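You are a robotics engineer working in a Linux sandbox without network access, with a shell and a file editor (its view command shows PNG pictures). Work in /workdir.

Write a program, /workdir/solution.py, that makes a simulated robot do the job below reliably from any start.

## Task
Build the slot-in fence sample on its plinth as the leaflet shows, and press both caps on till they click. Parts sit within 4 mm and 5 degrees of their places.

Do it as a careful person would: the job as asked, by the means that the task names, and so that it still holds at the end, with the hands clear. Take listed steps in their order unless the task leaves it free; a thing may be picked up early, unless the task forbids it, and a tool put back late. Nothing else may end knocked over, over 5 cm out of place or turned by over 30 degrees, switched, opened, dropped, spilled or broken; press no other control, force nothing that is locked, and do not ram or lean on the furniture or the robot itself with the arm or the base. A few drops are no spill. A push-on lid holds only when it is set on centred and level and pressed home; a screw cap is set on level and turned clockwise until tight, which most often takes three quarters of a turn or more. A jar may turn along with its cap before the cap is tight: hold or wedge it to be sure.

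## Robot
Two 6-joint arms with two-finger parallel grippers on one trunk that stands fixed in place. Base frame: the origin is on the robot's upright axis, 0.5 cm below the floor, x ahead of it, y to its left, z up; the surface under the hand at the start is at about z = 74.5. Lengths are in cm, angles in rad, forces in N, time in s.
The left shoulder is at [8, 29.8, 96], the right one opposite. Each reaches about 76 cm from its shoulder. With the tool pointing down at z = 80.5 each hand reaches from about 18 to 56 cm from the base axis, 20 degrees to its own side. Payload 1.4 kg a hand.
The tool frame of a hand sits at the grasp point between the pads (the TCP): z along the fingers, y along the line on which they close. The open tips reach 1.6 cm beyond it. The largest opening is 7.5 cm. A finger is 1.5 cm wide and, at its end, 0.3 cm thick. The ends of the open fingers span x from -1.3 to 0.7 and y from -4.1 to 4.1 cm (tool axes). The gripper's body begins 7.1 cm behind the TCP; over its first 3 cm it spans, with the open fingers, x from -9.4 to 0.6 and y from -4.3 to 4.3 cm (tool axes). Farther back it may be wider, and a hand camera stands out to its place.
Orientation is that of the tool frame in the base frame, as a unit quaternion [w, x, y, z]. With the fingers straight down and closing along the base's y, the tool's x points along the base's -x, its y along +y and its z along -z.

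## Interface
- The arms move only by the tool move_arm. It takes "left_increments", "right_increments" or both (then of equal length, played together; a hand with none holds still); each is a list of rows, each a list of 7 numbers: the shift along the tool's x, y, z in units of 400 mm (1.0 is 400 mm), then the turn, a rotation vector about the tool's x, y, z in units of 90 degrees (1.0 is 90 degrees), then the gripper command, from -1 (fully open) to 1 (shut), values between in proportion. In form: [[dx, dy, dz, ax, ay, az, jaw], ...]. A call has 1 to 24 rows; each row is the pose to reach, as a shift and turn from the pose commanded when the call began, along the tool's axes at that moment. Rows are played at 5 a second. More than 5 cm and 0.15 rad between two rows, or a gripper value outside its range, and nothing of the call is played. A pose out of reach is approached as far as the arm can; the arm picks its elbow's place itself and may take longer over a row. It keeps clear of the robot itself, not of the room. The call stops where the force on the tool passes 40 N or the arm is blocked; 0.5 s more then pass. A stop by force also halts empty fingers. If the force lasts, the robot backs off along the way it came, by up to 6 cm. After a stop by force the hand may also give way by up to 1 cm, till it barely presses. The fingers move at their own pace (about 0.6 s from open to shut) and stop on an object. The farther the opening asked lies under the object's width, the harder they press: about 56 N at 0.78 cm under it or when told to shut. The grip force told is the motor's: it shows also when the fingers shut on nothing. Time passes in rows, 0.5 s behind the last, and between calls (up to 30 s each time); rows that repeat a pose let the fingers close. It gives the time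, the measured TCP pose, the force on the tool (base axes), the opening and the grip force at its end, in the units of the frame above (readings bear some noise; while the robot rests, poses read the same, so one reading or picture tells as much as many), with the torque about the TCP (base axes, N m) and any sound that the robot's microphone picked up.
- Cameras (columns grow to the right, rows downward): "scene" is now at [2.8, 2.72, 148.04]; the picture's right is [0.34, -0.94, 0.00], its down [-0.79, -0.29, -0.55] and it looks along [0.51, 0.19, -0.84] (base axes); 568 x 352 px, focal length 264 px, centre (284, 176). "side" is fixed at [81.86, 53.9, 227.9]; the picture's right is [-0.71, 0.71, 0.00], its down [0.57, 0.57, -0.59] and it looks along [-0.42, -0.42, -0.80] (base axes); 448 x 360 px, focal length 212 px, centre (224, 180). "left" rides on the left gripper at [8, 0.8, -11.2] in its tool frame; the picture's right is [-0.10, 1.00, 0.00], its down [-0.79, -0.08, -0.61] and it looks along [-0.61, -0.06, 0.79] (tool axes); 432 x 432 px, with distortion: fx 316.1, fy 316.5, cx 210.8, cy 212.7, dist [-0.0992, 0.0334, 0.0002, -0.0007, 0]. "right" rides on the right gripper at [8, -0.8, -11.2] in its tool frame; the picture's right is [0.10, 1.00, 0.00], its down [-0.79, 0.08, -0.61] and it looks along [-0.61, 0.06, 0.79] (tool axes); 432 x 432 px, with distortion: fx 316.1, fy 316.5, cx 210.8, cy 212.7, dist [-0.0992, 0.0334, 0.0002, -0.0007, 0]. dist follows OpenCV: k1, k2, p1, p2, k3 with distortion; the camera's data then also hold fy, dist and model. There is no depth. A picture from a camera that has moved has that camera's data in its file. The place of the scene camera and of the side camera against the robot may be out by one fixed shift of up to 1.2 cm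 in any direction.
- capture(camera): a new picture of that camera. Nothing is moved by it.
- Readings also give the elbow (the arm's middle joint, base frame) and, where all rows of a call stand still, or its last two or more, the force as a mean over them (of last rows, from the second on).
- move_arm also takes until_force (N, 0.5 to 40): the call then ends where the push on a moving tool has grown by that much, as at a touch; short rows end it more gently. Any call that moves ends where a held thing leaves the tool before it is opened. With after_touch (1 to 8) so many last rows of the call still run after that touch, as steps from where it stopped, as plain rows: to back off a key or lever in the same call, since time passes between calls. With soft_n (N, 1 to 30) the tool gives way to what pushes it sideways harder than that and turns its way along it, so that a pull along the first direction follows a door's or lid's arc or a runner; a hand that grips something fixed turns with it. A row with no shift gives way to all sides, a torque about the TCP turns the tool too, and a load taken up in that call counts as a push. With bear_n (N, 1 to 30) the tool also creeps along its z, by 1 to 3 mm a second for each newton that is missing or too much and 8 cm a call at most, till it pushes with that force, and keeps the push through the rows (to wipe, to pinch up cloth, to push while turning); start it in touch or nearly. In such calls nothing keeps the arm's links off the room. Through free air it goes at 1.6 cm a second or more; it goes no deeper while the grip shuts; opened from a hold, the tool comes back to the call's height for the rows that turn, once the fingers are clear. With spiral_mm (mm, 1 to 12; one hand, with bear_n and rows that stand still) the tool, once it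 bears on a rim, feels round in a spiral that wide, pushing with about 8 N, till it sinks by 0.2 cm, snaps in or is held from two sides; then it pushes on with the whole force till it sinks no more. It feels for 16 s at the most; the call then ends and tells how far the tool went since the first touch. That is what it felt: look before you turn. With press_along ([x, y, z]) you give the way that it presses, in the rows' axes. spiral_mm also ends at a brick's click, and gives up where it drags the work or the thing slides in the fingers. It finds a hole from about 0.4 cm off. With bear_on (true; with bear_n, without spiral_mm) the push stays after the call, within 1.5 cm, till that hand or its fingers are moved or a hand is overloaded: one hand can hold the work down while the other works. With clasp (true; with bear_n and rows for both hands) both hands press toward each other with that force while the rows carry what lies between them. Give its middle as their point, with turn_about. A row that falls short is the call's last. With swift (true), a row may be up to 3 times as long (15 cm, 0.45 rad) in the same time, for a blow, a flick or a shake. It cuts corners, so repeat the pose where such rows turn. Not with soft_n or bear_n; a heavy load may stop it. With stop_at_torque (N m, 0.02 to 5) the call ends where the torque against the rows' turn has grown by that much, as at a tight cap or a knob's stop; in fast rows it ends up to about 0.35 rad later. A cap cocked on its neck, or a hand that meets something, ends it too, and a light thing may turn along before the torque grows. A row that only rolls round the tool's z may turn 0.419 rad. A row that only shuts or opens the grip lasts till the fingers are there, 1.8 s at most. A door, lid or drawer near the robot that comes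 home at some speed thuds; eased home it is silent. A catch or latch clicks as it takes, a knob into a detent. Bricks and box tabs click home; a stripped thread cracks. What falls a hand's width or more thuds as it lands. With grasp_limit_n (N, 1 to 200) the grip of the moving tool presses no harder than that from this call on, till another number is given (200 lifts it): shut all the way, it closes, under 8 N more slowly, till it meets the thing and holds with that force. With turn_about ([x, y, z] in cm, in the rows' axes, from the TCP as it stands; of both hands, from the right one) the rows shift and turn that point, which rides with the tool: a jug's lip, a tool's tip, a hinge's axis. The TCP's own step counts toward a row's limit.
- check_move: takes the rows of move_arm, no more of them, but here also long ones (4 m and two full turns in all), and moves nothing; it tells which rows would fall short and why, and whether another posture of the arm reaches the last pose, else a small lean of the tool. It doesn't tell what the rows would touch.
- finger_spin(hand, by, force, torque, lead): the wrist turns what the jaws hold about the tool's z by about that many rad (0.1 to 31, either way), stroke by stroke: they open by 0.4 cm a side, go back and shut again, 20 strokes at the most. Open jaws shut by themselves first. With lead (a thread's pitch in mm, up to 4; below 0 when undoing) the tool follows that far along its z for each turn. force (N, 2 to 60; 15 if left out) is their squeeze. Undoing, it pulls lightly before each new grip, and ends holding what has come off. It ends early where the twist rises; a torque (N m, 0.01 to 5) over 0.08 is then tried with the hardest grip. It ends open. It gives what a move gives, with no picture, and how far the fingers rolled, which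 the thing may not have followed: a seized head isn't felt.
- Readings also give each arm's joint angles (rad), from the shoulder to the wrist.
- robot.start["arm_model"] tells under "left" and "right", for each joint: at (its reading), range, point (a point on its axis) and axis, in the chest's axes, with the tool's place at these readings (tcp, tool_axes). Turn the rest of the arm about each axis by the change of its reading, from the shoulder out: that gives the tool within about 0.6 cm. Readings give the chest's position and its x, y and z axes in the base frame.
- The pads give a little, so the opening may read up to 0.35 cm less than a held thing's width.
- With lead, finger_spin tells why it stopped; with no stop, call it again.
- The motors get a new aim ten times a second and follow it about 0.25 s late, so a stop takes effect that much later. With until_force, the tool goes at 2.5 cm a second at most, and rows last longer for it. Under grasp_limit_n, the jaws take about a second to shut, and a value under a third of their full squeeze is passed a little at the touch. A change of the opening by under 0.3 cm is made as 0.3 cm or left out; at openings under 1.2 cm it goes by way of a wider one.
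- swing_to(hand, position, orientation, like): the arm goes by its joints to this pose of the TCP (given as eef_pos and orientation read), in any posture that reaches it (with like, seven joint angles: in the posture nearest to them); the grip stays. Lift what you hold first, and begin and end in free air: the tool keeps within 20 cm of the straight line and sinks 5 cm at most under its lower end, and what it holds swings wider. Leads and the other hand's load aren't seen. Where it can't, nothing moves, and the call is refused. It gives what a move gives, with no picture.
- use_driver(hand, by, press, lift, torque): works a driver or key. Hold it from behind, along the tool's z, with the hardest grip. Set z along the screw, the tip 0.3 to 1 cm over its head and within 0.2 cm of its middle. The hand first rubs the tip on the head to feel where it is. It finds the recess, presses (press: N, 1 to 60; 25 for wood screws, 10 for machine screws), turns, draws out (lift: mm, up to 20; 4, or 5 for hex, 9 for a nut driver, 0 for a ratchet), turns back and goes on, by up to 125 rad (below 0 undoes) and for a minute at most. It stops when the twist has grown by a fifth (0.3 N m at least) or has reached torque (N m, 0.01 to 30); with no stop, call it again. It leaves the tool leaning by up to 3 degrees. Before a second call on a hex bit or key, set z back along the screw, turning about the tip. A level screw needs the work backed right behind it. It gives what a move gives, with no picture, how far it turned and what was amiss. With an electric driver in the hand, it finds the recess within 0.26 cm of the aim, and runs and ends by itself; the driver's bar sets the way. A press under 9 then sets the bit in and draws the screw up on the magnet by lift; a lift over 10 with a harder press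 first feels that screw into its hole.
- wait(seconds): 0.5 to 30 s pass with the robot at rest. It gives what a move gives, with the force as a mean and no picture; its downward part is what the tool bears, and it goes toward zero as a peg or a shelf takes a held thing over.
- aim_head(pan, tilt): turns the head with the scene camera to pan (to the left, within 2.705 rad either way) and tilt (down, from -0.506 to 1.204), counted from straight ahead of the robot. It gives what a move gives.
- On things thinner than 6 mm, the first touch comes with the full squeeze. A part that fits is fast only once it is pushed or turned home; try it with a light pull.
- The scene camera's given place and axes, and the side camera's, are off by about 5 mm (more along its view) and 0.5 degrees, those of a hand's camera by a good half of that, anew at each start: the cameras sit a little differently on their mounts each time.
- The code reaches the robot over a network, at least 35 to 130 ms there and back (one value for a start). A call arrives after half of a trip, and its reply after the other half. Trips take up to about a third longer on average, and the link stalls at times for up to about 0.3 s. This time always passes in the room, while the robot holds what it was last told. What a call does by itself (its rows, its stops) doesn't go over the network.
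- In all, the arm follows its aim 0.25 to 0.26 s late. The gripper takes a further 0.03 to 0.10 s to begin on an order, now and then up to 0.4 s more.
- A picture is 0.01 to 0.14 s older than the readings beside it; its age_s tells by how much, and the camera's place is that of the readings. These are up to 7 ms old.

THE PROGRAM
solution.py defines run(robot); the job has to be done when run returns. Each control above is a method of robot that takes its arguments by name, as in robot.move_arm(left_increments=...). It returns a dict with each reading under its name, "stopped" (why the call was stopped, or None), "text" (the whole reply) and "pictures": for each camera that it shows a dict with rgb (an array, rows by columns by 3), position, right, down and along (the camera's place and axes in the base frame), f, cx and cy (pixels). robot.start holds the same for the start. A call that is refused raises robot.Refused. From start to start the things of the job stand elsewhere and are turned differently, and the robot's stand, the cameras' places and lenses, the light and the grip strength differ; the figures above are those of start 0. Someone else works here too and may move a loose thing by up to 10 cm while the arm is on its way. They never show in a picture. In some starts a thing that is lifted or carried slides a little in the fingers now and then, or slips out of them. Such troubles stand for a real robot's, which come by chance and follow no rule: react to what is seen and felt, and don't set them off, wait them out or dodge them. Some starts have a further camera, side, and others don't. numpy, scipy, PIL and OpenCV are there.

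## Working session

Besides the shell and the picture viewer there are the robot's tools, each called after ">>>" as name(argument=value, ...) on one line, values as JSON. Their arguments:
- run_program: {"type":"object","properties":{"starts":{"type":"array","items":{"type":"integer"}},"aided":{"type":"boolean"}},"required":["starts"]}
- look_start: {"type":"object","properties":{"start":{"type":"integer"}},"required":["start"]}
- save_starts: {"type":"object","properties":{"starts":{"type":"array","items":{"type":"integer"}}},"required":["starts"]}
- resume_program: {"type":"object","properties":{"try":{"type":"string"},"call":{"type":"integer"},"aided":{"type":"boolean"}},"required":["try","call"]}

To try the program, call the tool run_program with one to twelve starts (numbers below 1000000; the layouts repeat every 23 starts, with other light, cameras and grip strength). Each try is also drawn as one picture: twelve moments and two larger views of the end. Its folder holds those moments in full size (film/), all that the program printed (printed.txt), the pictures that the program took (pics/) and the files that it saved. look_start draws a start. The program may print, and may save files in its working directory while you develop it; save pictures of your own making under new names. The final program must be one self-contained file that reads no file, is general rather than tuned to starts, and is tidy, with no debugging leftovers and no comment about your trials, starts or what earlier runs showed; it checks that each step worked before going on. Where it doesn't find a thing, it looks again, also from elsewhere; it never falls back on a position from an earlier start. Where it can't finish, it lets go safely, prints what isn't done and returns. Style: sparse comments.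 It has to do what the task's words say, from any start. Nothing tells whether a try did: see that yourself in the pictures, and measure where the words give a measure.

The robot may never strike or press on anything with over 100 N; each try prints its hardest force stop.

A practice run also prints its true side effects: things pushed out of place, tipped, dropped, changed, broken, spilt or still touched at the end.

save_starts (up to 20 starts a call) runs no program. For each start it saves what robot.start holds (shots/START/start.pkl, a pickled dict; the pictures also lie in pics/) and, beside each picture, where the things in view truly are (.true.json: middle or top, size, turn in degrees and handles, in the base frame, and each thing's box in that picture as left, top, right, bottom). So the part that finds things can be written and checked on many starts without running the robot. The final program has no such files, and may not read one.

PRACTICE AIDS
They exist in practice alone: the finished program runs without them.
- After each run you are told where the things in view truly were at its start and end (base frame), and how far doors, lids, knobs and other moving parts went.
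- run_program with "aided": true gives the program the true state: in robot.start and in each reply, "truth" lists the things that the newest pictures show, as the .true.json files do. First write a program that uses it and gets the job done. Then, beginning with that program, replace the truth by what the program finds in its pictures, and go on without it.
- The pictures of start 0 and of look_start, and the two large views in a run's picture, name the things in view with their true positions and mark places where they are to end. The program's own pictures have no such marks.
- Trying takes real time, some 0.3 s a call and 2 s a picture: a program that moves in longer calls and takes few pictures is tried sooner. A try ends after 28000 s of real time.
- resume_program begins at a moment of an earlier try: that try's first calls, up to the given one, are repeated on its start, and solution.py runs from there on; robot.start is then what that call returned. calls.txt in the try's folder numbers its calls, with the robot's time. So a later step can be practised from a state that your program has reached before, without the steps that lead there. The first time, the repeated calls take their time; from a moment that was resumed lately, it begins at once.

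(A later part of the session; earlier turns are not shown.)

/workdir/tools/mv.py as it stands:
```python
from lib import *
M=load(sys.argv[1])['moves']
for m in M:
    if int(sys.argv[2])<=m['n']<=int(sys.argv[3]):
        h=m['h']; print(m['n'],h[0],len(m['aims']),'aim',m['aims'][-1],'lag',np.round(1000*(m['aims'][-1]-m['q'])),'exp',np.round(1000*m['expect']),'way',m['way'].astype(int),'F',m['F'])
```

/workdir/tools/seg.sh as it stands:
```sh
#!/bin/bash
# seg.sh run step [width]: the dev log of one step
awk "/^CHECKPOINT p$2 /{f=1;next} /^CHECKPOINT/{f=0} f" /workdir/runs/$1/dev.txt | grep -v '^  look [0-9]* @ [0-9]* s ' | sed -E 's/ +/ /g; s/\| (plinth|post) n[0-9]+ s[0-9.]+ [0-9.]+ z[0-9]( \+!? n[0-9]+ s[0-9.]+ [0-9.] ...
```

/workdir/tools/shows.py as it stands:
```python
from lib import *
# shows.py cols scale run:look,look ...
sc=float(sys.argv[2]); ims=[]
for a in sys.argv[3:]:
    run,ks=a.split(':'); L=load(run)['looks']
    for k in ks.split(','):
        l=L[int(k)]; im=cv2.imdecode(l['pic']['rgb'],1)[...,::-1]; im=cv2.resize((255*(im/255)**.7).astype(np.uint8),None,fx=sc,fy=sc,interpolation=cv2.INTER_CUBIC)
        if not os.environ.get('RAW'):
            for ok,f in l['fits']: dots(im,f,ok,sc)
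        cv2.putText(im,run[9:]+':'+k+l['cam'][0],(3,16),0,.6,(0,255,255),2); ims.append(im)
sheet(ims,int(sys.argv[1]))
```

```bash
cd /workdir/tools && cat > tr.sh <<'E'
#!/bin/bash
# tr.sh runprefix pattern lines width
for r in /workdir/runs/$1*; do grep -q "TROUBLE.*$2" $r/dev.txt && { echo "== ${r##*/}"; grep -v '^  look [0-9]* @ [0-9]* s ' $r/dev.txt | grep -B$3 "TROUBLE.*$2" | sed -E 's/ +/ /g; s/\| (plinth|post) n[0-9]+ s[0-9.]+ [0-9.]+ z[0-9]+( \+!? n[0-9]+ s[0-9.]+ [0-9.]+ z[0-9]+)?/P/g; s/([0-9]\.[0-9])[0-9]([] ])/\1\2/g; s/off mm //; s/ deg / /' | cut -c1-${4:-130}; }; done
E
chmod +x tr.sh; ./tr.sh 029 'did not go in' 11; grep -c anchor ../runs/029*/dev.txt | cut -d: -f2 | tr '\n' ' '
```

```text
== 029_start48
low [-1. -1. 0.] grip right [-0.1 0.9 -0. 2.3 -0.7 -0. ]
 look 105 @ 403 l P P P | rail n41 s6.2 0.9 z1 + n35 s4.4 1.0 z1
 obs True 0.2 [ 0.9 2.0 -0.3 ] [-0.2 -0.3 -0.0]
 look 106 @ 405 l P P | rail n36 s1.4 0.9 z0 + n29 s0.6 1.0 z1
 obs True 0.0 [-1.8 -0.1 0.7] [0.1 0.1 0.0]
 look 107 @ 407 l P | rail! n68 s0.7 0.1 z0 | rail! n60 s4.2 0.5 z37 | rail! n71 s4.1 0.2 z1 | rail! n70 s4.3 0.2 z2 | rail! n66 s
 obs True 0.2 [ 0.3 -12.6 -2.3] [-0.2 -0.7 -2.1]
 start [-3.0 -0.9 2.4] [ 0.6 0.1 -0.1]
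 entered -0.1 [-4.8 -4.1 -0.6] [1.5 0.9 0.3]
 look 108 @ 411 l P | rail n30 s3.5 0.9 z2 + n16 s2.4 0.9 z0
DEPTH rail 0.1 [-5.3 -2.2 -3.1] [1.5 0.6 0.2] true [55.0, 25.9, 99.8] y-75.0 t3
TROUBLE the rail did not go in
== 029_start50
low [1. 1. 0.] grip left [ 0. 0.9 -0.3 -0. -0.1 0.2]
 look 20 @ 58 r P P
 obs True 0.4 [-2.9 -5.6 -1.6] [3.6 0.6 0.1]
 look 21 @ 60 r P P
 obs True 0.1 [ 1.5 -1.6 -16.7] [0.3 0.4 0.1]
 look 22 @ 63 r P P
 obs True 0.0 [ 0.3 -0.6 0.9] [ 0.3 0.1 -0. ]
 start [-24.5 -4.4 -8.8] [-1.8 5.8 2.9]
 entered 0.0 [-30.3 15.2 1.3] [4.9 6.5 4.2]
 look 23 @ 66 r P | post! n71 s2.1 0.2 z4 | post! n22 s11.7 0.1 z16 | post! n87 s14.6 0.1 z3 | post! n83 s14.2 0.1 z2 | post! n78 
DEPTH post 0.0 [-31.9 8.5 -22.7] [-5.1 6.2 3.4] true [51.4, 36.7, 87.4] y-74.0 t8
TROUBLE the post did not go in
== 029_start52
 took larch left off [-0.0 -0.0 -0.0] opening 3.1 3.13099966628512
 anchor left False 0.7 0.021
low [1. 1. 0.] grip left [-0. -1. -0. -2.3 0.6 0. ]
 look 75 @ 262 r P P | larch n29 s5.5 0.6 z2 + n50 s3.4 0.8 z1
 obs True 0.2 [-0.4 -2.5 -0.2] [-0.0 -0.2 -1.3]
 look 76 @ 264 r P P | larch n36 s1.0 0.5 z4 + n37 s1.1 0.8 z4
 obs True 0.0 [ 1. -0.9 -0.8] [-0.0 -0.0 -0.3 ]
 start [-0.2 0.0 0.0] [ 0.2 -0.1 -0.2]
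 entered 1.8 [ 1.5 -1.9 -20.3] [ 1.3 -0.8 0.1]
 look 77 @ 268 r P | larch! n19 s2.4 0.5 z3 | larch n18 s3.7 0.7 z4 +! n49 s15.3 0.5 z3 +! n51 s15.3 0.5 z1 | larch n10 s3.6 0.8 z
DEPTH larch 0.0 [ 2.5 12.1 -21.1] [ 1.7 -1.5 7.7] true [59.5, 3.8, 101.2] y84.0 t1
TROUBLE the larch did not go in
== 029_start53
 look 72 @ 253 r P | larch n70 s6.1 0.9 z0 + n17 s1.3 1.0 z1
 took larch right off [-0.0 -0.0 0.0] opening 2.7 2.7237855006348908
low [-1. 1. 0.] grip right [-0.1 -0.9 -0. 1.9 0.7 0. ]
 look 73 @ 262 l P P P | larch n58 s5.3 0.9 z1 + n39 s5.3 0.9 z1
 obs True 0.1 [ 0.5 0.1 -0.6] [ 0.1 -0.0 -1.2]
 look 74 @ 264 l P P | larch n34 s1.6 0.6 z1 +! n27 s0.5 0.6 z0
 obs True 0.0 [-0.1 -0.0 0.0] [ 0.0 0.2 -0.0]
 start [ 3.3 0.0 -2.8] [0.4 0.7 0.2]
 entered 2.5 [ -2.6 -0.0 -28.5] [1.9 1.7 0.1]
 look 75 @ 268 l P | larch n14 s2.0 0.8 z0 | larch n15 s2.0 0.9 z1 | larch n13 s2.1 0.8 z1 | larch n11 s2.2 0.9 z1 | larch n14 s2.
DEPTH larch 0.0 [ 7.1 13.4 -29.8] [ 1.1 2.1 -46. ] true [56.9, 14.2, 95.9] y106.0 t2
TROUBLE the larch did not go in
== 029_start55
low [1. 1. 0.] grip right [-0.3 0.9 0. -1.8 -0.7 0. ]
 look 64 @ 225 l P P + n53 s5.6 1.0 z8
 obs True 0.2 [-0.6 3.0 -2.6] [0.0 1.3 0.6]
 look 65 @ 227 l P P P | larch! n37 s0.6 0.4 z1 | larch! n53 s2.7 0.6 z23 +! n53 s15.3 0.6 z65 + n62 s15.3 0.8 z13 | larch n33 s3.
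 obs True 0.2 [3.9 4.6 2.6] [-0.0 -1.4 -0.0]
 look 66 @ 230 l P P | larch n38 s2.3 1.0 z5 + n23 s1.8 1.0 z5
 obs True 0.0 [-6. -3.6 0.2] [ 0.0 -0.0 0.6 ]
 start [0.6 0.6 2.0] [-0.1 0.0 -0.0]
 entered 2.2 [ 3.3 0.7 -24.8] [-1.0 -1.3 0.0]
 look 67 @ 234 l P P + n55 s17.3 0.8 z1 + n41 s16.9 0.9 z9 | larch n12 s5.6 1.0 z2 | larch n12 s4.9 1.0 z0 | larch n13 s4.5 0.8 z2
DEPTH larch 0.0 [ 2.7 9.0 -25.3] [-1.3 -1.3 5.4] true [55.6, 8.0, 98.2] y-93.0 t2
TROUBLE the larch did not go in
8 10 17 8 19 6 7 7 4 10 10 6 
```

```bash
cd /workdir/tools && export OMP_NUM_THREADS=1 && python shows.py 3 .9 029_start50:20,21,22,23 029_start48:106,107; ./seg.sh 029_start50 0 130 | head -9; grep -E '^  look 2[012] ' ../runs/029_start50/dev.txt | cut -c1-220;  python mv.py 029_start50 52 66 | cut -c1-175; cat ../runs/029_start50/printed.txt
```

```text
 look 17 @ 45 l P + n197 s30.6 0.91 z6 +! n171 s30.3 0.36 z24 + n188 s29.6 0.83 z18 + n188 s30.4 0.83 z1 + n188 s30.6 0.83 z5 + n1
inspect post off mm [ 0.29 -2.64 0.58] deg [-0.02 -0. 0.26] 2.74365571051836
fetch post [55.83 47.4 84.5 ] cost 0.16 left tip -0 None
 look 18 @ 47 l + n87 s7.5 1.00 z1
 look 19 @ 49 l + n63 s6.5 0.98 z2
 took post left off [-0.06 0.19 0.26] opening 3.89 3.8232800296629468
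 anchor left False 2.16 0.096
low [1. 1. 0.] grip left [ 0. 0.94 -0.35 -0. -0.1 0.27]
 look 20 @ 58 r P P3 +! n46 s5.5 0.64 z11
  look 20 @ 58 r | plinth n196 s3.5 0.84 z2 | post n71 s4.8 0.98 z13 +! n46 s5.5 0.64 z11
  look 21 @ 60 r | plinth n227 s2.3 0.87 z0 | post n57 s1.0 1.00 z5 + n51 s6.0 0.96 z11
  look 22 @ 63 r | plinth n191 s3.6 0.96 z3 | post n70 s1.5 0.90 z1 + n39 s0.5 0.77 z1
52 l 4 aim [-0.472  0.486  2.006 -0.676  1.01  -0.282] lag [  1. -24. -13. -13.  -6.   4.] exp [  4. -30. -23. -27.  -0.   7.] way [ 1 -1 -1  1  1  1] F [0.1, 0.6, -0.4]
53 l 8 aim [ 0.092  0.12   2.217 -0.366  1.945 -0.019] lag [ 24. -37.   2. -10. -53.  56.] exp [  4. -22.  -3. -11.  14.   5.] way [ 1 -1  1  1  1  1] F [1.9, 3.5, -2.8]
55 l 3 aim [ 0.093  0.173  2.243 -0.444  1.929 -0.017] lag [ 25.   9.  -5. -51. -71.  58.] exp [  5.   2.  -1. -38.  -2.   6.] way [ 1  1  1 -1 -1  1] F [-2.9, 3.9, 2.3]
57 r 37 aim [ 0.661  1.083  1.287 -0.189  0.921  1.535] lag [ 0. 31. -1. -7.  3.  3.] exp [  4.  19.  10. -12.   9.   7.] way [ 1  1  1 -1  1  1] F [-0.1, -0.9, 1.4]
59 r 5 aim [ 0.797  0.916  1.395 -0.037  1.204  1.853] lag [ -2. -16.   0.  12.   3.   1.] exp [  4. -20.   8.  15.   8.   6.] way [ 1 -1  1  1  1  1] F [2.5, 0.9, -1.7]
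62 r 29 aim [ 0.722  0.992  0.746  0.85   1.011 -1.823] lag [-2.  8.  1.  4. -3. -6.] exp [-3. 22. -8. 13. -7. -6.] way [-1  1 -1  1 -1 -1] F [0.3, 0.3, 0.2]
64 l 7 aim [ 0.081  0.201  2.08  -0.218  1.901  0.016] lag [ 20.  -0. -30. -31. -80.  72.] exp [  5.   2. -19.  -8.  -0.   5.] way [ 1  1 -1  1 -1  1] F [-2.6, 4.6, -2.6]
65 l 24 aim [-0.009  0.208  2.421 -0.752  1.765  0.054] lag [  21.   30.   18.    4. -104.   98.] exp [ -3.   0.  -4. -53.  -5.  -8.] way [-1  1  1 -1 -1 -1] F [-3.0, 3.2, 7.3
T0: post did not go in
T9: a straight move is out of reach
T9: a straight move is out of reach
done 11 calls 533 looks 134 real 1586
```

View /workdir/v/a.png

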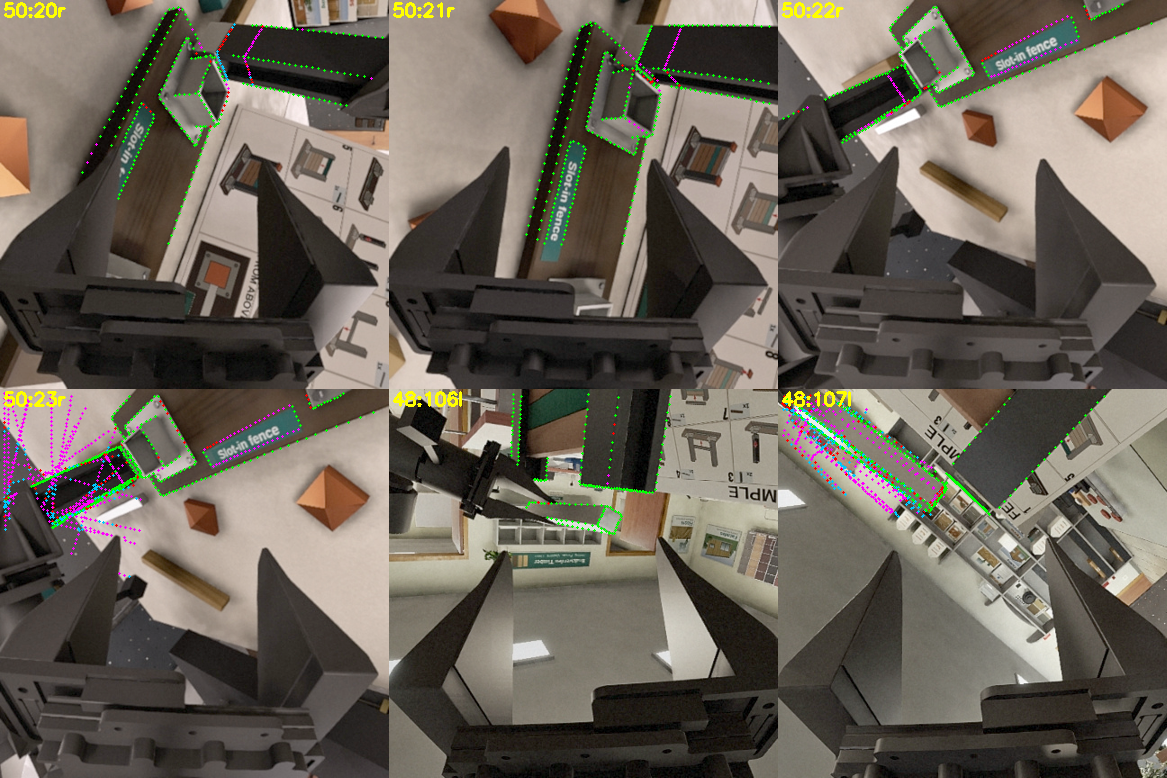

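```bash
cd /workdir && cat tools/build.sh && wc -l src/*.py && ls runs | tail -5
```

```text
#!/bin/bash
# build.sh [experiment file [checkpoint]]: no argument builds the final program
cd /workdir; if [ -z "$1" ]; then cat src/[a-g]_*.py | grep -v '# DEV$' > solution.py; else cat src/[a-g]_*.py src/z_dev.py "$1" > solution.py; fi
if [ -n "$2" ]; then python -c "
import base64,zlib,pickle,sys
b=open('runs/$2.pkl','rb').read(); print('\nSAVED=%r'%base64.b64encode(zlib.compress(b))); print('call',pickle.loads(b)['n'],file=sys.stderr)" >> solution.py; fi
python -m py_compile solution.py && wc -l solution.py
   198 src/a_geo.py
   231 src/b_world.py
   371 src/c_sight.py
   257 src/d_motion.py
   263 src/e_skill.py
   131 src/f_find.py
   295 src/g_job.py
    20 src/x10.py
    14 src/x3.py
    73 src/x4.py
    41 src/x5.py
     8 src/x6.py
    12 src/x7.py
    13 src/x8.py
     8 src/x9.py
    83 src/z_dev.py
  2018 total
029_start53
029_start54
029_start55
029_start58
029_start59
```

```bash
cd /workdir && cat src/a_geo.py src/b_world.py
```

```text
"""Builds the slot-in fence sample: posts, rail, slats, rail, caps."""
import contextlib
import copy
import functools
import itertools

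import cv2
import numpy as np
from scipy.spatial import ConvexHull
from scipy.spatial.transform import Rotation

# ---------------------------------------------------------------- geometry

X, Y, UP = np.eye(3)
QUARTER = np.pi / 2
deg = np.radians
norm = np.linalg.norm
inv = np.linalg.inv


def unit(v):
    return np.asarray(v, float) / (norm(v, axis=-1, keepdims=True) + 1e-12)


def rot(v):
    return Rotation.from_rotvec(v).as_matrix()


def rotvec(R):
    return Rotation.from_matrix(R).as_rotvec()


def turn(axis, angle):
    R = np.zeros(np.shape(angle) + (3, 3))
    i, j = (axis + 1) % 3, (axis + 2) % 3
    R[..., axis, axis] = 1
    R[..., i, i] = R[..., j, j] = np.cos(angle)
    R[..., j, i] = np.sin(angle)
    R[..., i, j] = -R[..., j, i]
    return R


def wrap(a, period=2 * np.pi):
    return (a + period / 2) % period - period / 2


def pose(p=(0, 0, 0), R=np.eye(3)):
    T = np.zeros(np.broadcast_shapes(np.shape(p)[:-1], np.shape(R)[:-2]) + (4, 4))
    T[..., :3, :3], T[..., :3, 3], T[..., 3, 3] = R, p, 1
    return T


def apply(T, points):
    out = np.atleast_2d(points) @ np.swapaxes(T[..., :3, :3], -1, -2) + T[..., None, :3, 3]
    return out if np.ndim(points) > 1 else out[..., 0, :]


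def shifted(T, d):
    return pose(T[..., :3, 3] + d, T[..., :3, :3])


def twist(v):
    return pose(v[..., :3], rot(v[..., 3:]))


def gap(A, B):
    D = inv(A) @ B
    return norm(D[..., :3, 3], axis=-1), np.arccos(np.clip((np.trace(D, 0, -1, -2) - 2) / 2, -1, 1))


def between(A, B, n):
    k, D = np.linspace(0, 1, n + 1)[1:, None], inv(A) @ B
    return A @ pose(k * D[:3, 3], rot(k * rotvec(D[:3, :3])))


def heading(v):
    return np.arctan2(v[..., 1], v[..., 0])


def tool_axes(toward, lean=0., roll=0.):
    """Fingers down, leaning by `lean` toward a heading, then rolled about themselves."""
    return turn(2, toward) @ turn(1, -lean) @ np.diag([-1., 1., -1.]) @ turn(2, roll)


def grid(*axes):
    return np.array(list(itertools.product(*axes)), float)


def box_distance(points, T, half):
    d = np.abs((points - T[:3, 3]) @ T[:3, :3]) - half
    return norm(np.maximum(d, 0), axis=-1) + np.minimum(d.max(-1), 0)


def ball_distance(centres, others, radii):
    return (norm(centres[..., None, :] - others[..., None, :, :], axis=-1) - radii).min(-1)


def faces(corners):
    planes = ConvexHull(corners).equations
    return planes[np.unique(np.round(planes, 5), axis=0, return_index=True)[1]]


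def crossed(eye, points, solids, shrink=0.):
    """Which lines from the eye to the points pass through one of the convex solids."""
    out = np.zeros(len(points), bool)
    for planes in solids:
        a = points @ planes[:, :3].T + planes[:, 3] + shrink
        b = eye @ planes[:, :3].T + planes[:, 3] + shrink - a
        t = -a / np.where(b == 0, 1e-12, b)
        out |= np.where(b < 0, t, 0).max(1).clip(0) < np.where(b >= 0, t, 1).min(1).clip(max=1)
    return out


# ---------------------------------------------------------------- the arms' build

SIDE = {'left': 1, 'right': -1}
OTHER = {'left': 'right', 'right': 'left'}
LIMITS = np.array([[-1.9, 1.9], [-.7, 2.059], [.035, 3.054], [-1.535, 1.535], [.25, 2.89], [-2.059, 2.059]])
UPPER, FORE, FORE_BEND, LINK = 26.4, np.hypot(24.5, 6.), np.arctan2(6., 24.5), 7.4
WRIST_TO_TCP = np.array([4.4, 0., 16.63])
FULL_OPEN, TIP, FINGER_BALLS = 7.5, 1.6, 22
MASSES = [(1, (0, 0, 13), 1.2), (2, (-5, 0, 13), .9), (3, (-4, 0, 5), .45), (4, (0, 0, 0), .4), (6, (-3, 0, -11), .9)]
LINK_BALLS = [(1, np.array([(0, 0, z, 4.2) for z in (8, 14, 20)])),
              (2, np.array([(0, 0, 0, 5.5), (-5, 0, 1, 4.5)] + [(-6, 0, z, 3.6) for z in (6, 11, 16, 20)])),
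              (3, np.array([(0, 0, 0, 3.8), (-6.5, 0, LINK, 3.6), (-3, 0, 3.5, 3.)]))]
MAST, BEAM = (pose([-3.8, 0, 120]), np.array([3., 3., 32.])), (pose([5, 0, 86]), np.array([12.3, 42.3, 2.3]))


def shoulder(hand):
    return np.array([6., 30. * SIDE[hand], 96.])


def frames(hand, q):
    """The frames of the six joints and of the tool, for one posture or many."""
    q, s = np.asarray(q, float), SIDE[hand]
    steps = [(2, -s * q[..., 0], [2., 0, 0]), (1, q[..., 1], [0, 0, UPPER]), (1, q[..., 2], [-6., 0, 24.5]),
             (1, q[..., 3], [0, 0, LINK]), (0, s * (QUARTER - q[..., 4]), [0., 0, 0]), (2, -s * q[..., 5], WRIST_TO_TCP)]
    R, p, out = np.eye(3), shoulder(hand), []
    for axis, angle, link in steps:
        R = R @ turn(axis, angle)
        out.append(pose(p, R))
        p = p + R @ link
    return out + [pose(p, R)]


def tool_at(hand, q):
    return frames(hand, q)[-1]


def solve(hand, T):
    """Elbow-up joint angles for tool poses, and the room left in rad (below 0: out of reach)."""
    s, R = SIDE[hand], T[..., :3, :3]
    w = T[..., :3, 3] - R @ WRIST_TO_TCP - shoulder(hand)
    toward = heading(w)
    R = turn(2, -toward) @ R
    pitch = np.arctan2(R[..., 0, 2], R[..., 2, 2]) % (2 * np.pi)
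    tilt = np.arcsin(np.clip(-R[..., 1, 2], -1, 1))
    R = turn(0, -tilt) @ turn(1, -pitch) @ R
    r, h = np.hypot(w[..., 0], w[..., 1]) - 2. - LINK * np.sin(pitch), w[..., 2] - LINK * np.cos(pitch)
    c = (r * r + h * h - UPPER ** 2 - FORE ** 2) / (2 * UPPER * FORE)
    bend = np.arccos(np.clip(c, -1, 1))
    q2 = np.arctan2(r, h) - np.arctan2(FORE * np.sin(bend), UPPER + FORE * np.cos(bend))
    q3 = bend + FORE_BEND
    q = np.stack([-s * toward, q2, q3, pitch - q2 - q3, QUARTER - s * tilt, -s * heading(R[..., 0])], -1)
    return q, np.minimum(np.minimum(q - LIMITS[:, 0], LIMITS[:, 1] - q).min(-1), .96 - c)


def torques(hand, q, loads):
    """The joint torques (N m) from loads, each given as (frame, point in it, force in base axes)."""
    F, s = np.array(frames(hand, q)), SIDE[hand]
    axes = F[np.arange(6), :3, (2, 1, 1, 1, 0, 2)] * np.array([-s, 1, 1, 1, -s, -s])[:, None]
    return sum((axes * np.cross(apply(F[k], point) - F[:6, :3, 3], force)).sum(1) * (np.arange(6) <= k) / 100
               for k, point, force in loads)


def weight_torques(hand, q):
    return torques(hand, q, [(k, centre, -9.81 * mass * UP) for k, centre, mass in MASSES])


def hand_balls(hand, width):
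    """Balls (x, y, z, radius) that fill the hand, in the tool frame."""
    finger = [(-.3, .15, 1.3, .3), (.3, .15, 1.3, .3), (-1.2, .3, 0, .4), (.3, .3, 0, .4), (0, .5, -1.8, .55),
              (-2.2, .5, -1.8, .55), (-.2, .8, -3.6, .8), (-3.6, .8, -3.6, .8), (-.4, 1., -5.6, 1.),
              (-3.4, 1., -5.6, 1.), (-6.4, 1., -5.8, 1.)]
    balls = [(x, s * (width / 2 + y), z, r) for x, y, z, r in finger for s in (1, -1)]
    balls += [(x, y, -8.2, 1.3) for x in (-8.3, -5.7, -3.1, -.5) for y in (-3.3, 0, 3.3)]
    balls += [(-4.4, 0, z, 3.2) for z in (-11.5, -15, -18.5)]
    side = .8 * SIDE[hand]
    return np.array(balls + [(8.8, side, -12.3, 2.2), (5.2, side, -13, 1.2), (2.8, side, -13, 1.2), (.4, side, -13, 1.2)])


def arm_balls(hand, q, in_hand):
    """Centres (..., n, 3) and radii of the hand's balls followed by the links' balls."""
    F = frames(hand, q)
    groups = [(6, in_hand)] + LINK_BALLS
    return np.concatenate([apply(F[k], b[:, :3]) for k, b in groups], -2), np.concatenate([b[:, 3] for _, b in groups])


# ---------------------------------------------------------------- the parts, at nominal size

SOCKET_X, SOCKET_TOP, SOCKET_FLOOR = 11., 5.5, 2.7
POST_HALF, POST_LENGTH, FOOT, GROOVE_HALF, WEB_HALF = 2., 22.7, 3.1, 1., .87
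BAR_LENGTH, BAR_THICK, SLAT_HEIGHT = 19.9, 1.8, 3.
CAP_HALF, CAP_HEIGHT, SKIRT, CAP_DEPTH = 2.34, 2.2, 1.2, .78
BEVEL = .055
POST_TOP = SOCKET_FLOOR + POST_LENGTH
STACK = ['rail', 'larch', 'larch', 'larch', 'teal', 'larch', 'rail']


def span(half, middle=0.):
    return middle - half, middle + half


def ring(x, y, z):
    c = [(x[0], y[0], z), (x[1], y[0], z), (x[1], y[1], z), (x[0], y[1], z)]
    return [(c[i - 1], c[i]) for i in range(4)]


def uprights(x, y, z):
    return [((a, b, z[0]), (a, b, z[1])) for a in x for b in y]


def wires(x, y, z):
    return ring(x, y, z[0]) + ring(x, y, z[1]) + uprights(x, y, z)


class Shape:
    """Convex solids, and edges: the `tinted` ones bound faces of the part's own colour."""

    def __init__(self, solids, tinted, plain=()):
        self.solids = [faces(corners) for corners in solids]
        self.edges = np.array(list(tinted) + list(plain), float)
        self.tinted = np.arange(len(self.edges)) < len(tinted)
        self.half, corners = np.ptp(np.concatenate(solids), axis=0) / 2, self.edges[:12].reshape(-1, 3)
        self.block = np.array([corners.max(0) + corners.min(0), np.ptp(corners, axis=0)]) / 2
        slender = self.half.max() > 4 * np.median(self.half)
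        self.ends = (abs(unit(self.edges[:, 1] - self.edges[:, 0]))[:, self.half.argmax()] < .5) & slender


def plinth_shape():
    board = span(17.05), span(6.02), (.49, 2.26)
    solids, plain = [grid(*board)], ring(span(5.5), (-5.1, -3.1), 2.28)
    for x in (-SOCKET_X, SOCKET_X):
        plate, socket = (span(4.02, x), span(4.02), (2.26, 2.68)), (span(2.45, x), span(2.45), (2.68, SOCKET_TOP))
        solids += [grid(*plate), grid(*socket[:2], (2.68, SOCKET_TOP - .1))]
        plain += ring(*plate[:2], 2.68) + uprights(*socket) + ring(*socket[:2], SOCKET_TOP)
    return Shape(solids, wires(*board), plain)


def post_shape():
    w, low, top = span(POST_HALF - BEVEL), BEVEL - POST_LENGTH / 2, POST_LENGTH / 2 - BEVEL
    foot, z = (w, w, (low, low + FOOT - BEVEL)), (low + FOOT - BEVEL, top)
    flanges = [(w, (GROOVE_HALF, w[1]), z), (w, (w[0], -GROOVE_HALF), z)]
    solids = [grid(*b) for b in flanges + [foot, (span(WEB_HALF), span(GROOVE_HALF), z)]]
    tinted = ring(w, w, z[0]) + uprights(w, w, z) + [e for f in flanges for e in ring(*f[:2], top)]
    return Shape(solids, tinted, uprights(*foot) + ring(w, w, low))


def bar_shape(height):
    box = span(BAR_LENGTH / 2 - BEVEL / 2), span(BAR_THICK / 2 - BEVEL), span(height / 2 - BEVEL)
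    return Shape([grid(*box)], wires(*box))


def cap_shape():
    w, low = span(CAP_HALF), -CAP_HEIGHT / 2
    skirt, apex = (w, w, (low, low + SKIRT)), (0, 0, -low)
    return Shape([np.vstack([grid(*skirt), apex])], wires(*skirt) + [(c, apex) for c in grid(w, w, [low + SKIRT])])


def finger_corners(width, side):
    corners = [(.6, 0, TIP), (-.3, 0, TIP), (.6, .3, TIP), (-.3, .3, TIP), (.7, 0, -5.9), (-5.6, 0, -5.9), (.7, 2.5, -5.9),
               (-5.6, 2.5, -5.9)]
    return (np.array(corners) + [0, width / 2, 0]) * [1, side, 1]


SHAPES = {'plinth': plinth_shape(), 'post': post_shape(), 'rail': bar_shape(BAR_THICK), 'larch': bar_shape(SLAT_HEIGHT),
          'teal': bar_shape(SLAT_HEIGHT), 'cap': cap_shape()}
RAIL_FACE = span(BAR_LENGTH / 2), span(BAR_THICK / 2 - BEVEL)
RAIL_TOP = Shape([grid(*RAIL_FACE, span(.01, BAR_THICK / 2 - BEVEL))], ring(*RAIL_FACE, BAR_THICK / 2 - BEVEL))
CORNERS, BOX_EDGES = grid(*[span(1)] * 3), np.array(wires(*[span(1)] * 3))
PLINTH_BOXES = [((0, 0, 1.35), (17.1, 6.1, 1.35))] + [((x, 0, 4), (2.5, 2.5, 1.5)) for x in (-SOCKET_X, SOCKET_X)]
HAND_SOLIDS = [faces(grid(*b)) for b in [((-9.8, 1.6), span(5.), (-10, -6)), (span(3.6, -4.4), span(3.6), (-21, -10))]]
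CAMERA_SOLID = faces(grid((0, 11), span(2.8), (-15, -10)))
LINK_SOLIDS = [(1, faces(grid(span(4.5), span(4.5), (0, 31)))), (2, faces(grid((-10, 3), span(4.5), (-4, 27)))),
               (3, faces(grid((-10, 4), span(4), (-4, 11))))]
ON_EDGE = [np.eye(3), turn(0, QUARTER)]
STANCES = {'plinth': [np.eye(3)], 'rail': [np.eye(3)], 'larch': ON_EDGE, 'teal': ON_EDGE, 'cap': [np.eye(3)],
           'post': [np.eye(3), turn(1, QUARTER), turn(1, -QUARTER)]}


def rest_height(kind, R):
    return 0. if kind == 'plinth' else -(SHAPES[kind].edges @ R[2]).min()


def lookalikes(kind, R):
    if kind != 'post':
        return turn(2, heading(R[:, 0])) @ STANCES[kind]
    if R[2, 2] > .5:
        return R @ turn(2, np.arange(8) * np.pi / 8)
    return [turn(2, a) @ R @ turn(2, b) for a, b in grid((0, np.pi), (0, QUARTER))]


# ---------------------------------------------------------------- what is believed about the world

JOINT_ERRORS = {'offset': deg([1.5, 1.5, 1.5, 3, 3, 3]), 'gain': [.01, .02, .01, .008, .008, .004],
                'sag': [1e-6, .002, .002, .007, .008, .008], 'sine': [.004] * 6, 'cosine': [.004] * 6,
                'backlash': [.001] * 6, 'slop': [.0015, .0015, .002, .003, .003, .003]}
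USUAL_BACKLASH = np.array([-.0025, -.001, 0, 0, -.0005, -.002])
USUAL_POSTURE = np.array([.4, .5, 1.5, .4, QUARTER, 0])


class Thing:
    def __init__(self, kind, slot):
        self.kind, self.slot, self.shape = kind, slot, SHAPES[kind]
        self.on, self.at, self.scaled = None, np.eye(4), np.zeros(3)
        self.found_by, self.failures, self.failures_when_taken = None, 0, 0


class World:
    """One Gaussian belief over the arms' and cameras' errors, the parts' size, the table and every part's pose."""

    def __init__(self, table):
        self.x, self.P = np.zeros(0), np.zeros((0, 0))
        self.slots = {'size': self.extend([.05], 1.), 'table': self.extend([.9], table),
                      'scene': self.extend([.8, .8, .8, .01, .01, .01])}
        for hand in SIDE:
            self.slots[hand, 'camera'] = self.extend([.25, .25, .45, .005, .005, .005])
            for name, sigma in JOINT_ERRORS.items():
                self.slots[hand, name] = self.extend(sigma, USUAL_BACKLASH if name == 'backlash' else 0.)
        self.things = [Thing(kind, self.extend([1e-4] * 6)) for kind in ['plinth', 'post', 'post', *STACK, 'cap', 'cap']]
        self.plinth, self.prior = self.things[0], (self.x, self.P)
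        self.q, self.way, self.opening, self.mount = {}, {hand: np.zeros(6) for hand in SIDE}, {}, {}
        self.forget()

    def forget(self):
        self.x, self.P, self.fixtures = self.prior[0].copy(), self.prior[1].copy(), [MAST, BEAM]
        for thing in self.things:
            thing.on = None

    def extend(self, sigma, value=0.):
        n = len(self.x)
        self.x, self.P = np.r_[self.x, value + np.zeros(len(sigma))], np.pad(self.P, (0, len(sigma)))
        self.doubt(slice(n, None), sigma)
        return slice(n, len(self.x))

    def doubt(self, slot, sigma):
        self.P[slot, slot] += np.diag(np.square(sigma)) if np.ndim(sigma) == 1 else sigma

    def get(self, name, x=None):
        return (self.x if x is None else x)[..., self.slots[name]]

    @property
    def size(self):
        return self.get('size')[0]

    @property
    def table(self):
        return self.get('table')[0]

    def moved(self, hand, q):
        """Takes new joint readings; the unexplained part of the arm's error fades with the way travelled."""
        step = q - self.q.get(hand, q)
        self.q[hand] = q
        self.way[hand] = np.clip(self.way[hand] + step / .002, -1, 1)
        slot, keep = self.slots[hand, 'slop'], np.exp(-norm(step) / 1.5 - .1 * (abs(step) > .001))
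        self.x[slot] *= keep
        self.P[slot] *= keep[:, None]
        self.P[:, slot] *= keep
        self.doubt(slot, np.sqrt(1 - keep ** 2) * JOINT_ERRORS['slop'])

    def joint_error(self, hand, q, x=None):
        factors = 1, q - USUAL_POSTURE, weight_torques(hand, q), np.sin(2 * q), np.cos(2 * q), self.way[hand], 1
        return sum(self.get((hand, name), x) * f for name, f in zip(JOINT_ERRORS, factors))

    def posture(self, hand, x=None):
        return self.q[hand] + self.joint_error(hand, self.q[hand], x)

    def frame(self, name, x=None):
        if name in SIDE:
            return tool_at(name, self.posture(name, x))
        return self.place(self.plinth, x) if name == 'plinth' else pose(self.get('table', x) * UP)

    def local(self, thing, x=None):
        d, at = (self.x if x is None else x)[..., thing.slot], thing.at
        return pose(at[:3, 3] + d[..., :3] + self.get('size', x) * thing.scaled, rot(d[..., 3:]) @ at[:3, :3])

    def place(self, thing, x=None):
        return self.frame(thing.on, x) @ self.local(thing, x)

    def reach(self, hand, T):
        """As solve, with the room that is left to the true joints and to their commands alike."""
        q, room = solve(hand, T)
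        commanded = q - self.get((hand, 'offset'))
        spare = np.minimum(commanded - LIMITS[:, 0], LIMITS[:, 1] - commanded).min(-1)
        return q, np.minimum(room, np.minimum(spare, .96 - np.cos(commanded[..., 2] - FORE_BEND)))

    def spread(self, measure):
        """The standard deviations of what a function of the state gives."""
        L = np.linalg.cholesky(self.P + 1e-14 * np.eye(len(self.x)))
        return norm(measure(self.x + 1e-3 * L.T) - measure(self.x), axis=0) / 1e-3

    def loosen(self, thing, sigma, lengthwise=0.):
        """Allows for the part having moved by this much, and along its length by more."""
        along = np.r_[self.local(thing)[:3, thing.shape.half.argmax()], 0, 0, 0] * lengthwise * thing.shape.ends.any()
        self.doubt(thing.slot, np.diag(np.square(sigma)) + np.outer(along, along))

    def put(self, thing, on, at, sigma, scaled=(0, 0, 0)):
        """Starts a part's pose afresh: `at` in the frame `on`, plus an offset that scales with the parts."""
        thing.on, thing.at, thing.scaled = on, at, np.array(scaled, float)
        self.x[thing.slot] = self.P[thing.slot] = self.P[:, thing.slot] = 0
        self.doubt(thing.slot, sigma)

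    def put_on_table(self, thing, T, spread, swing):
        self.put(thing, 'table', pose(T[:3, 3] * [1, 1, 0], T[:3, :3]), [spread, spread, .01, .001, .001, swing],
                 rest_height(thing.kind, T[:3, :3]) * UP)

    def known(self, kind=None):
        return [t for t in self.things if t.on and (t.on != 'plinth' or self.plinth.on) and kind in (None, t.kind)]

    def held(self, hand):
        return next((t for t in self.things if t.on == hand), None)

    def boxes(self, thing):
        T, s = self.place(thing), self.size
        if thing is not self.plinth:
            return [(T, thing.shape.half * s)]
        return [(T @ pose(s * np.array(middle)), s * np.array(half)) for middle, half in PLINTH_BOXES]
```

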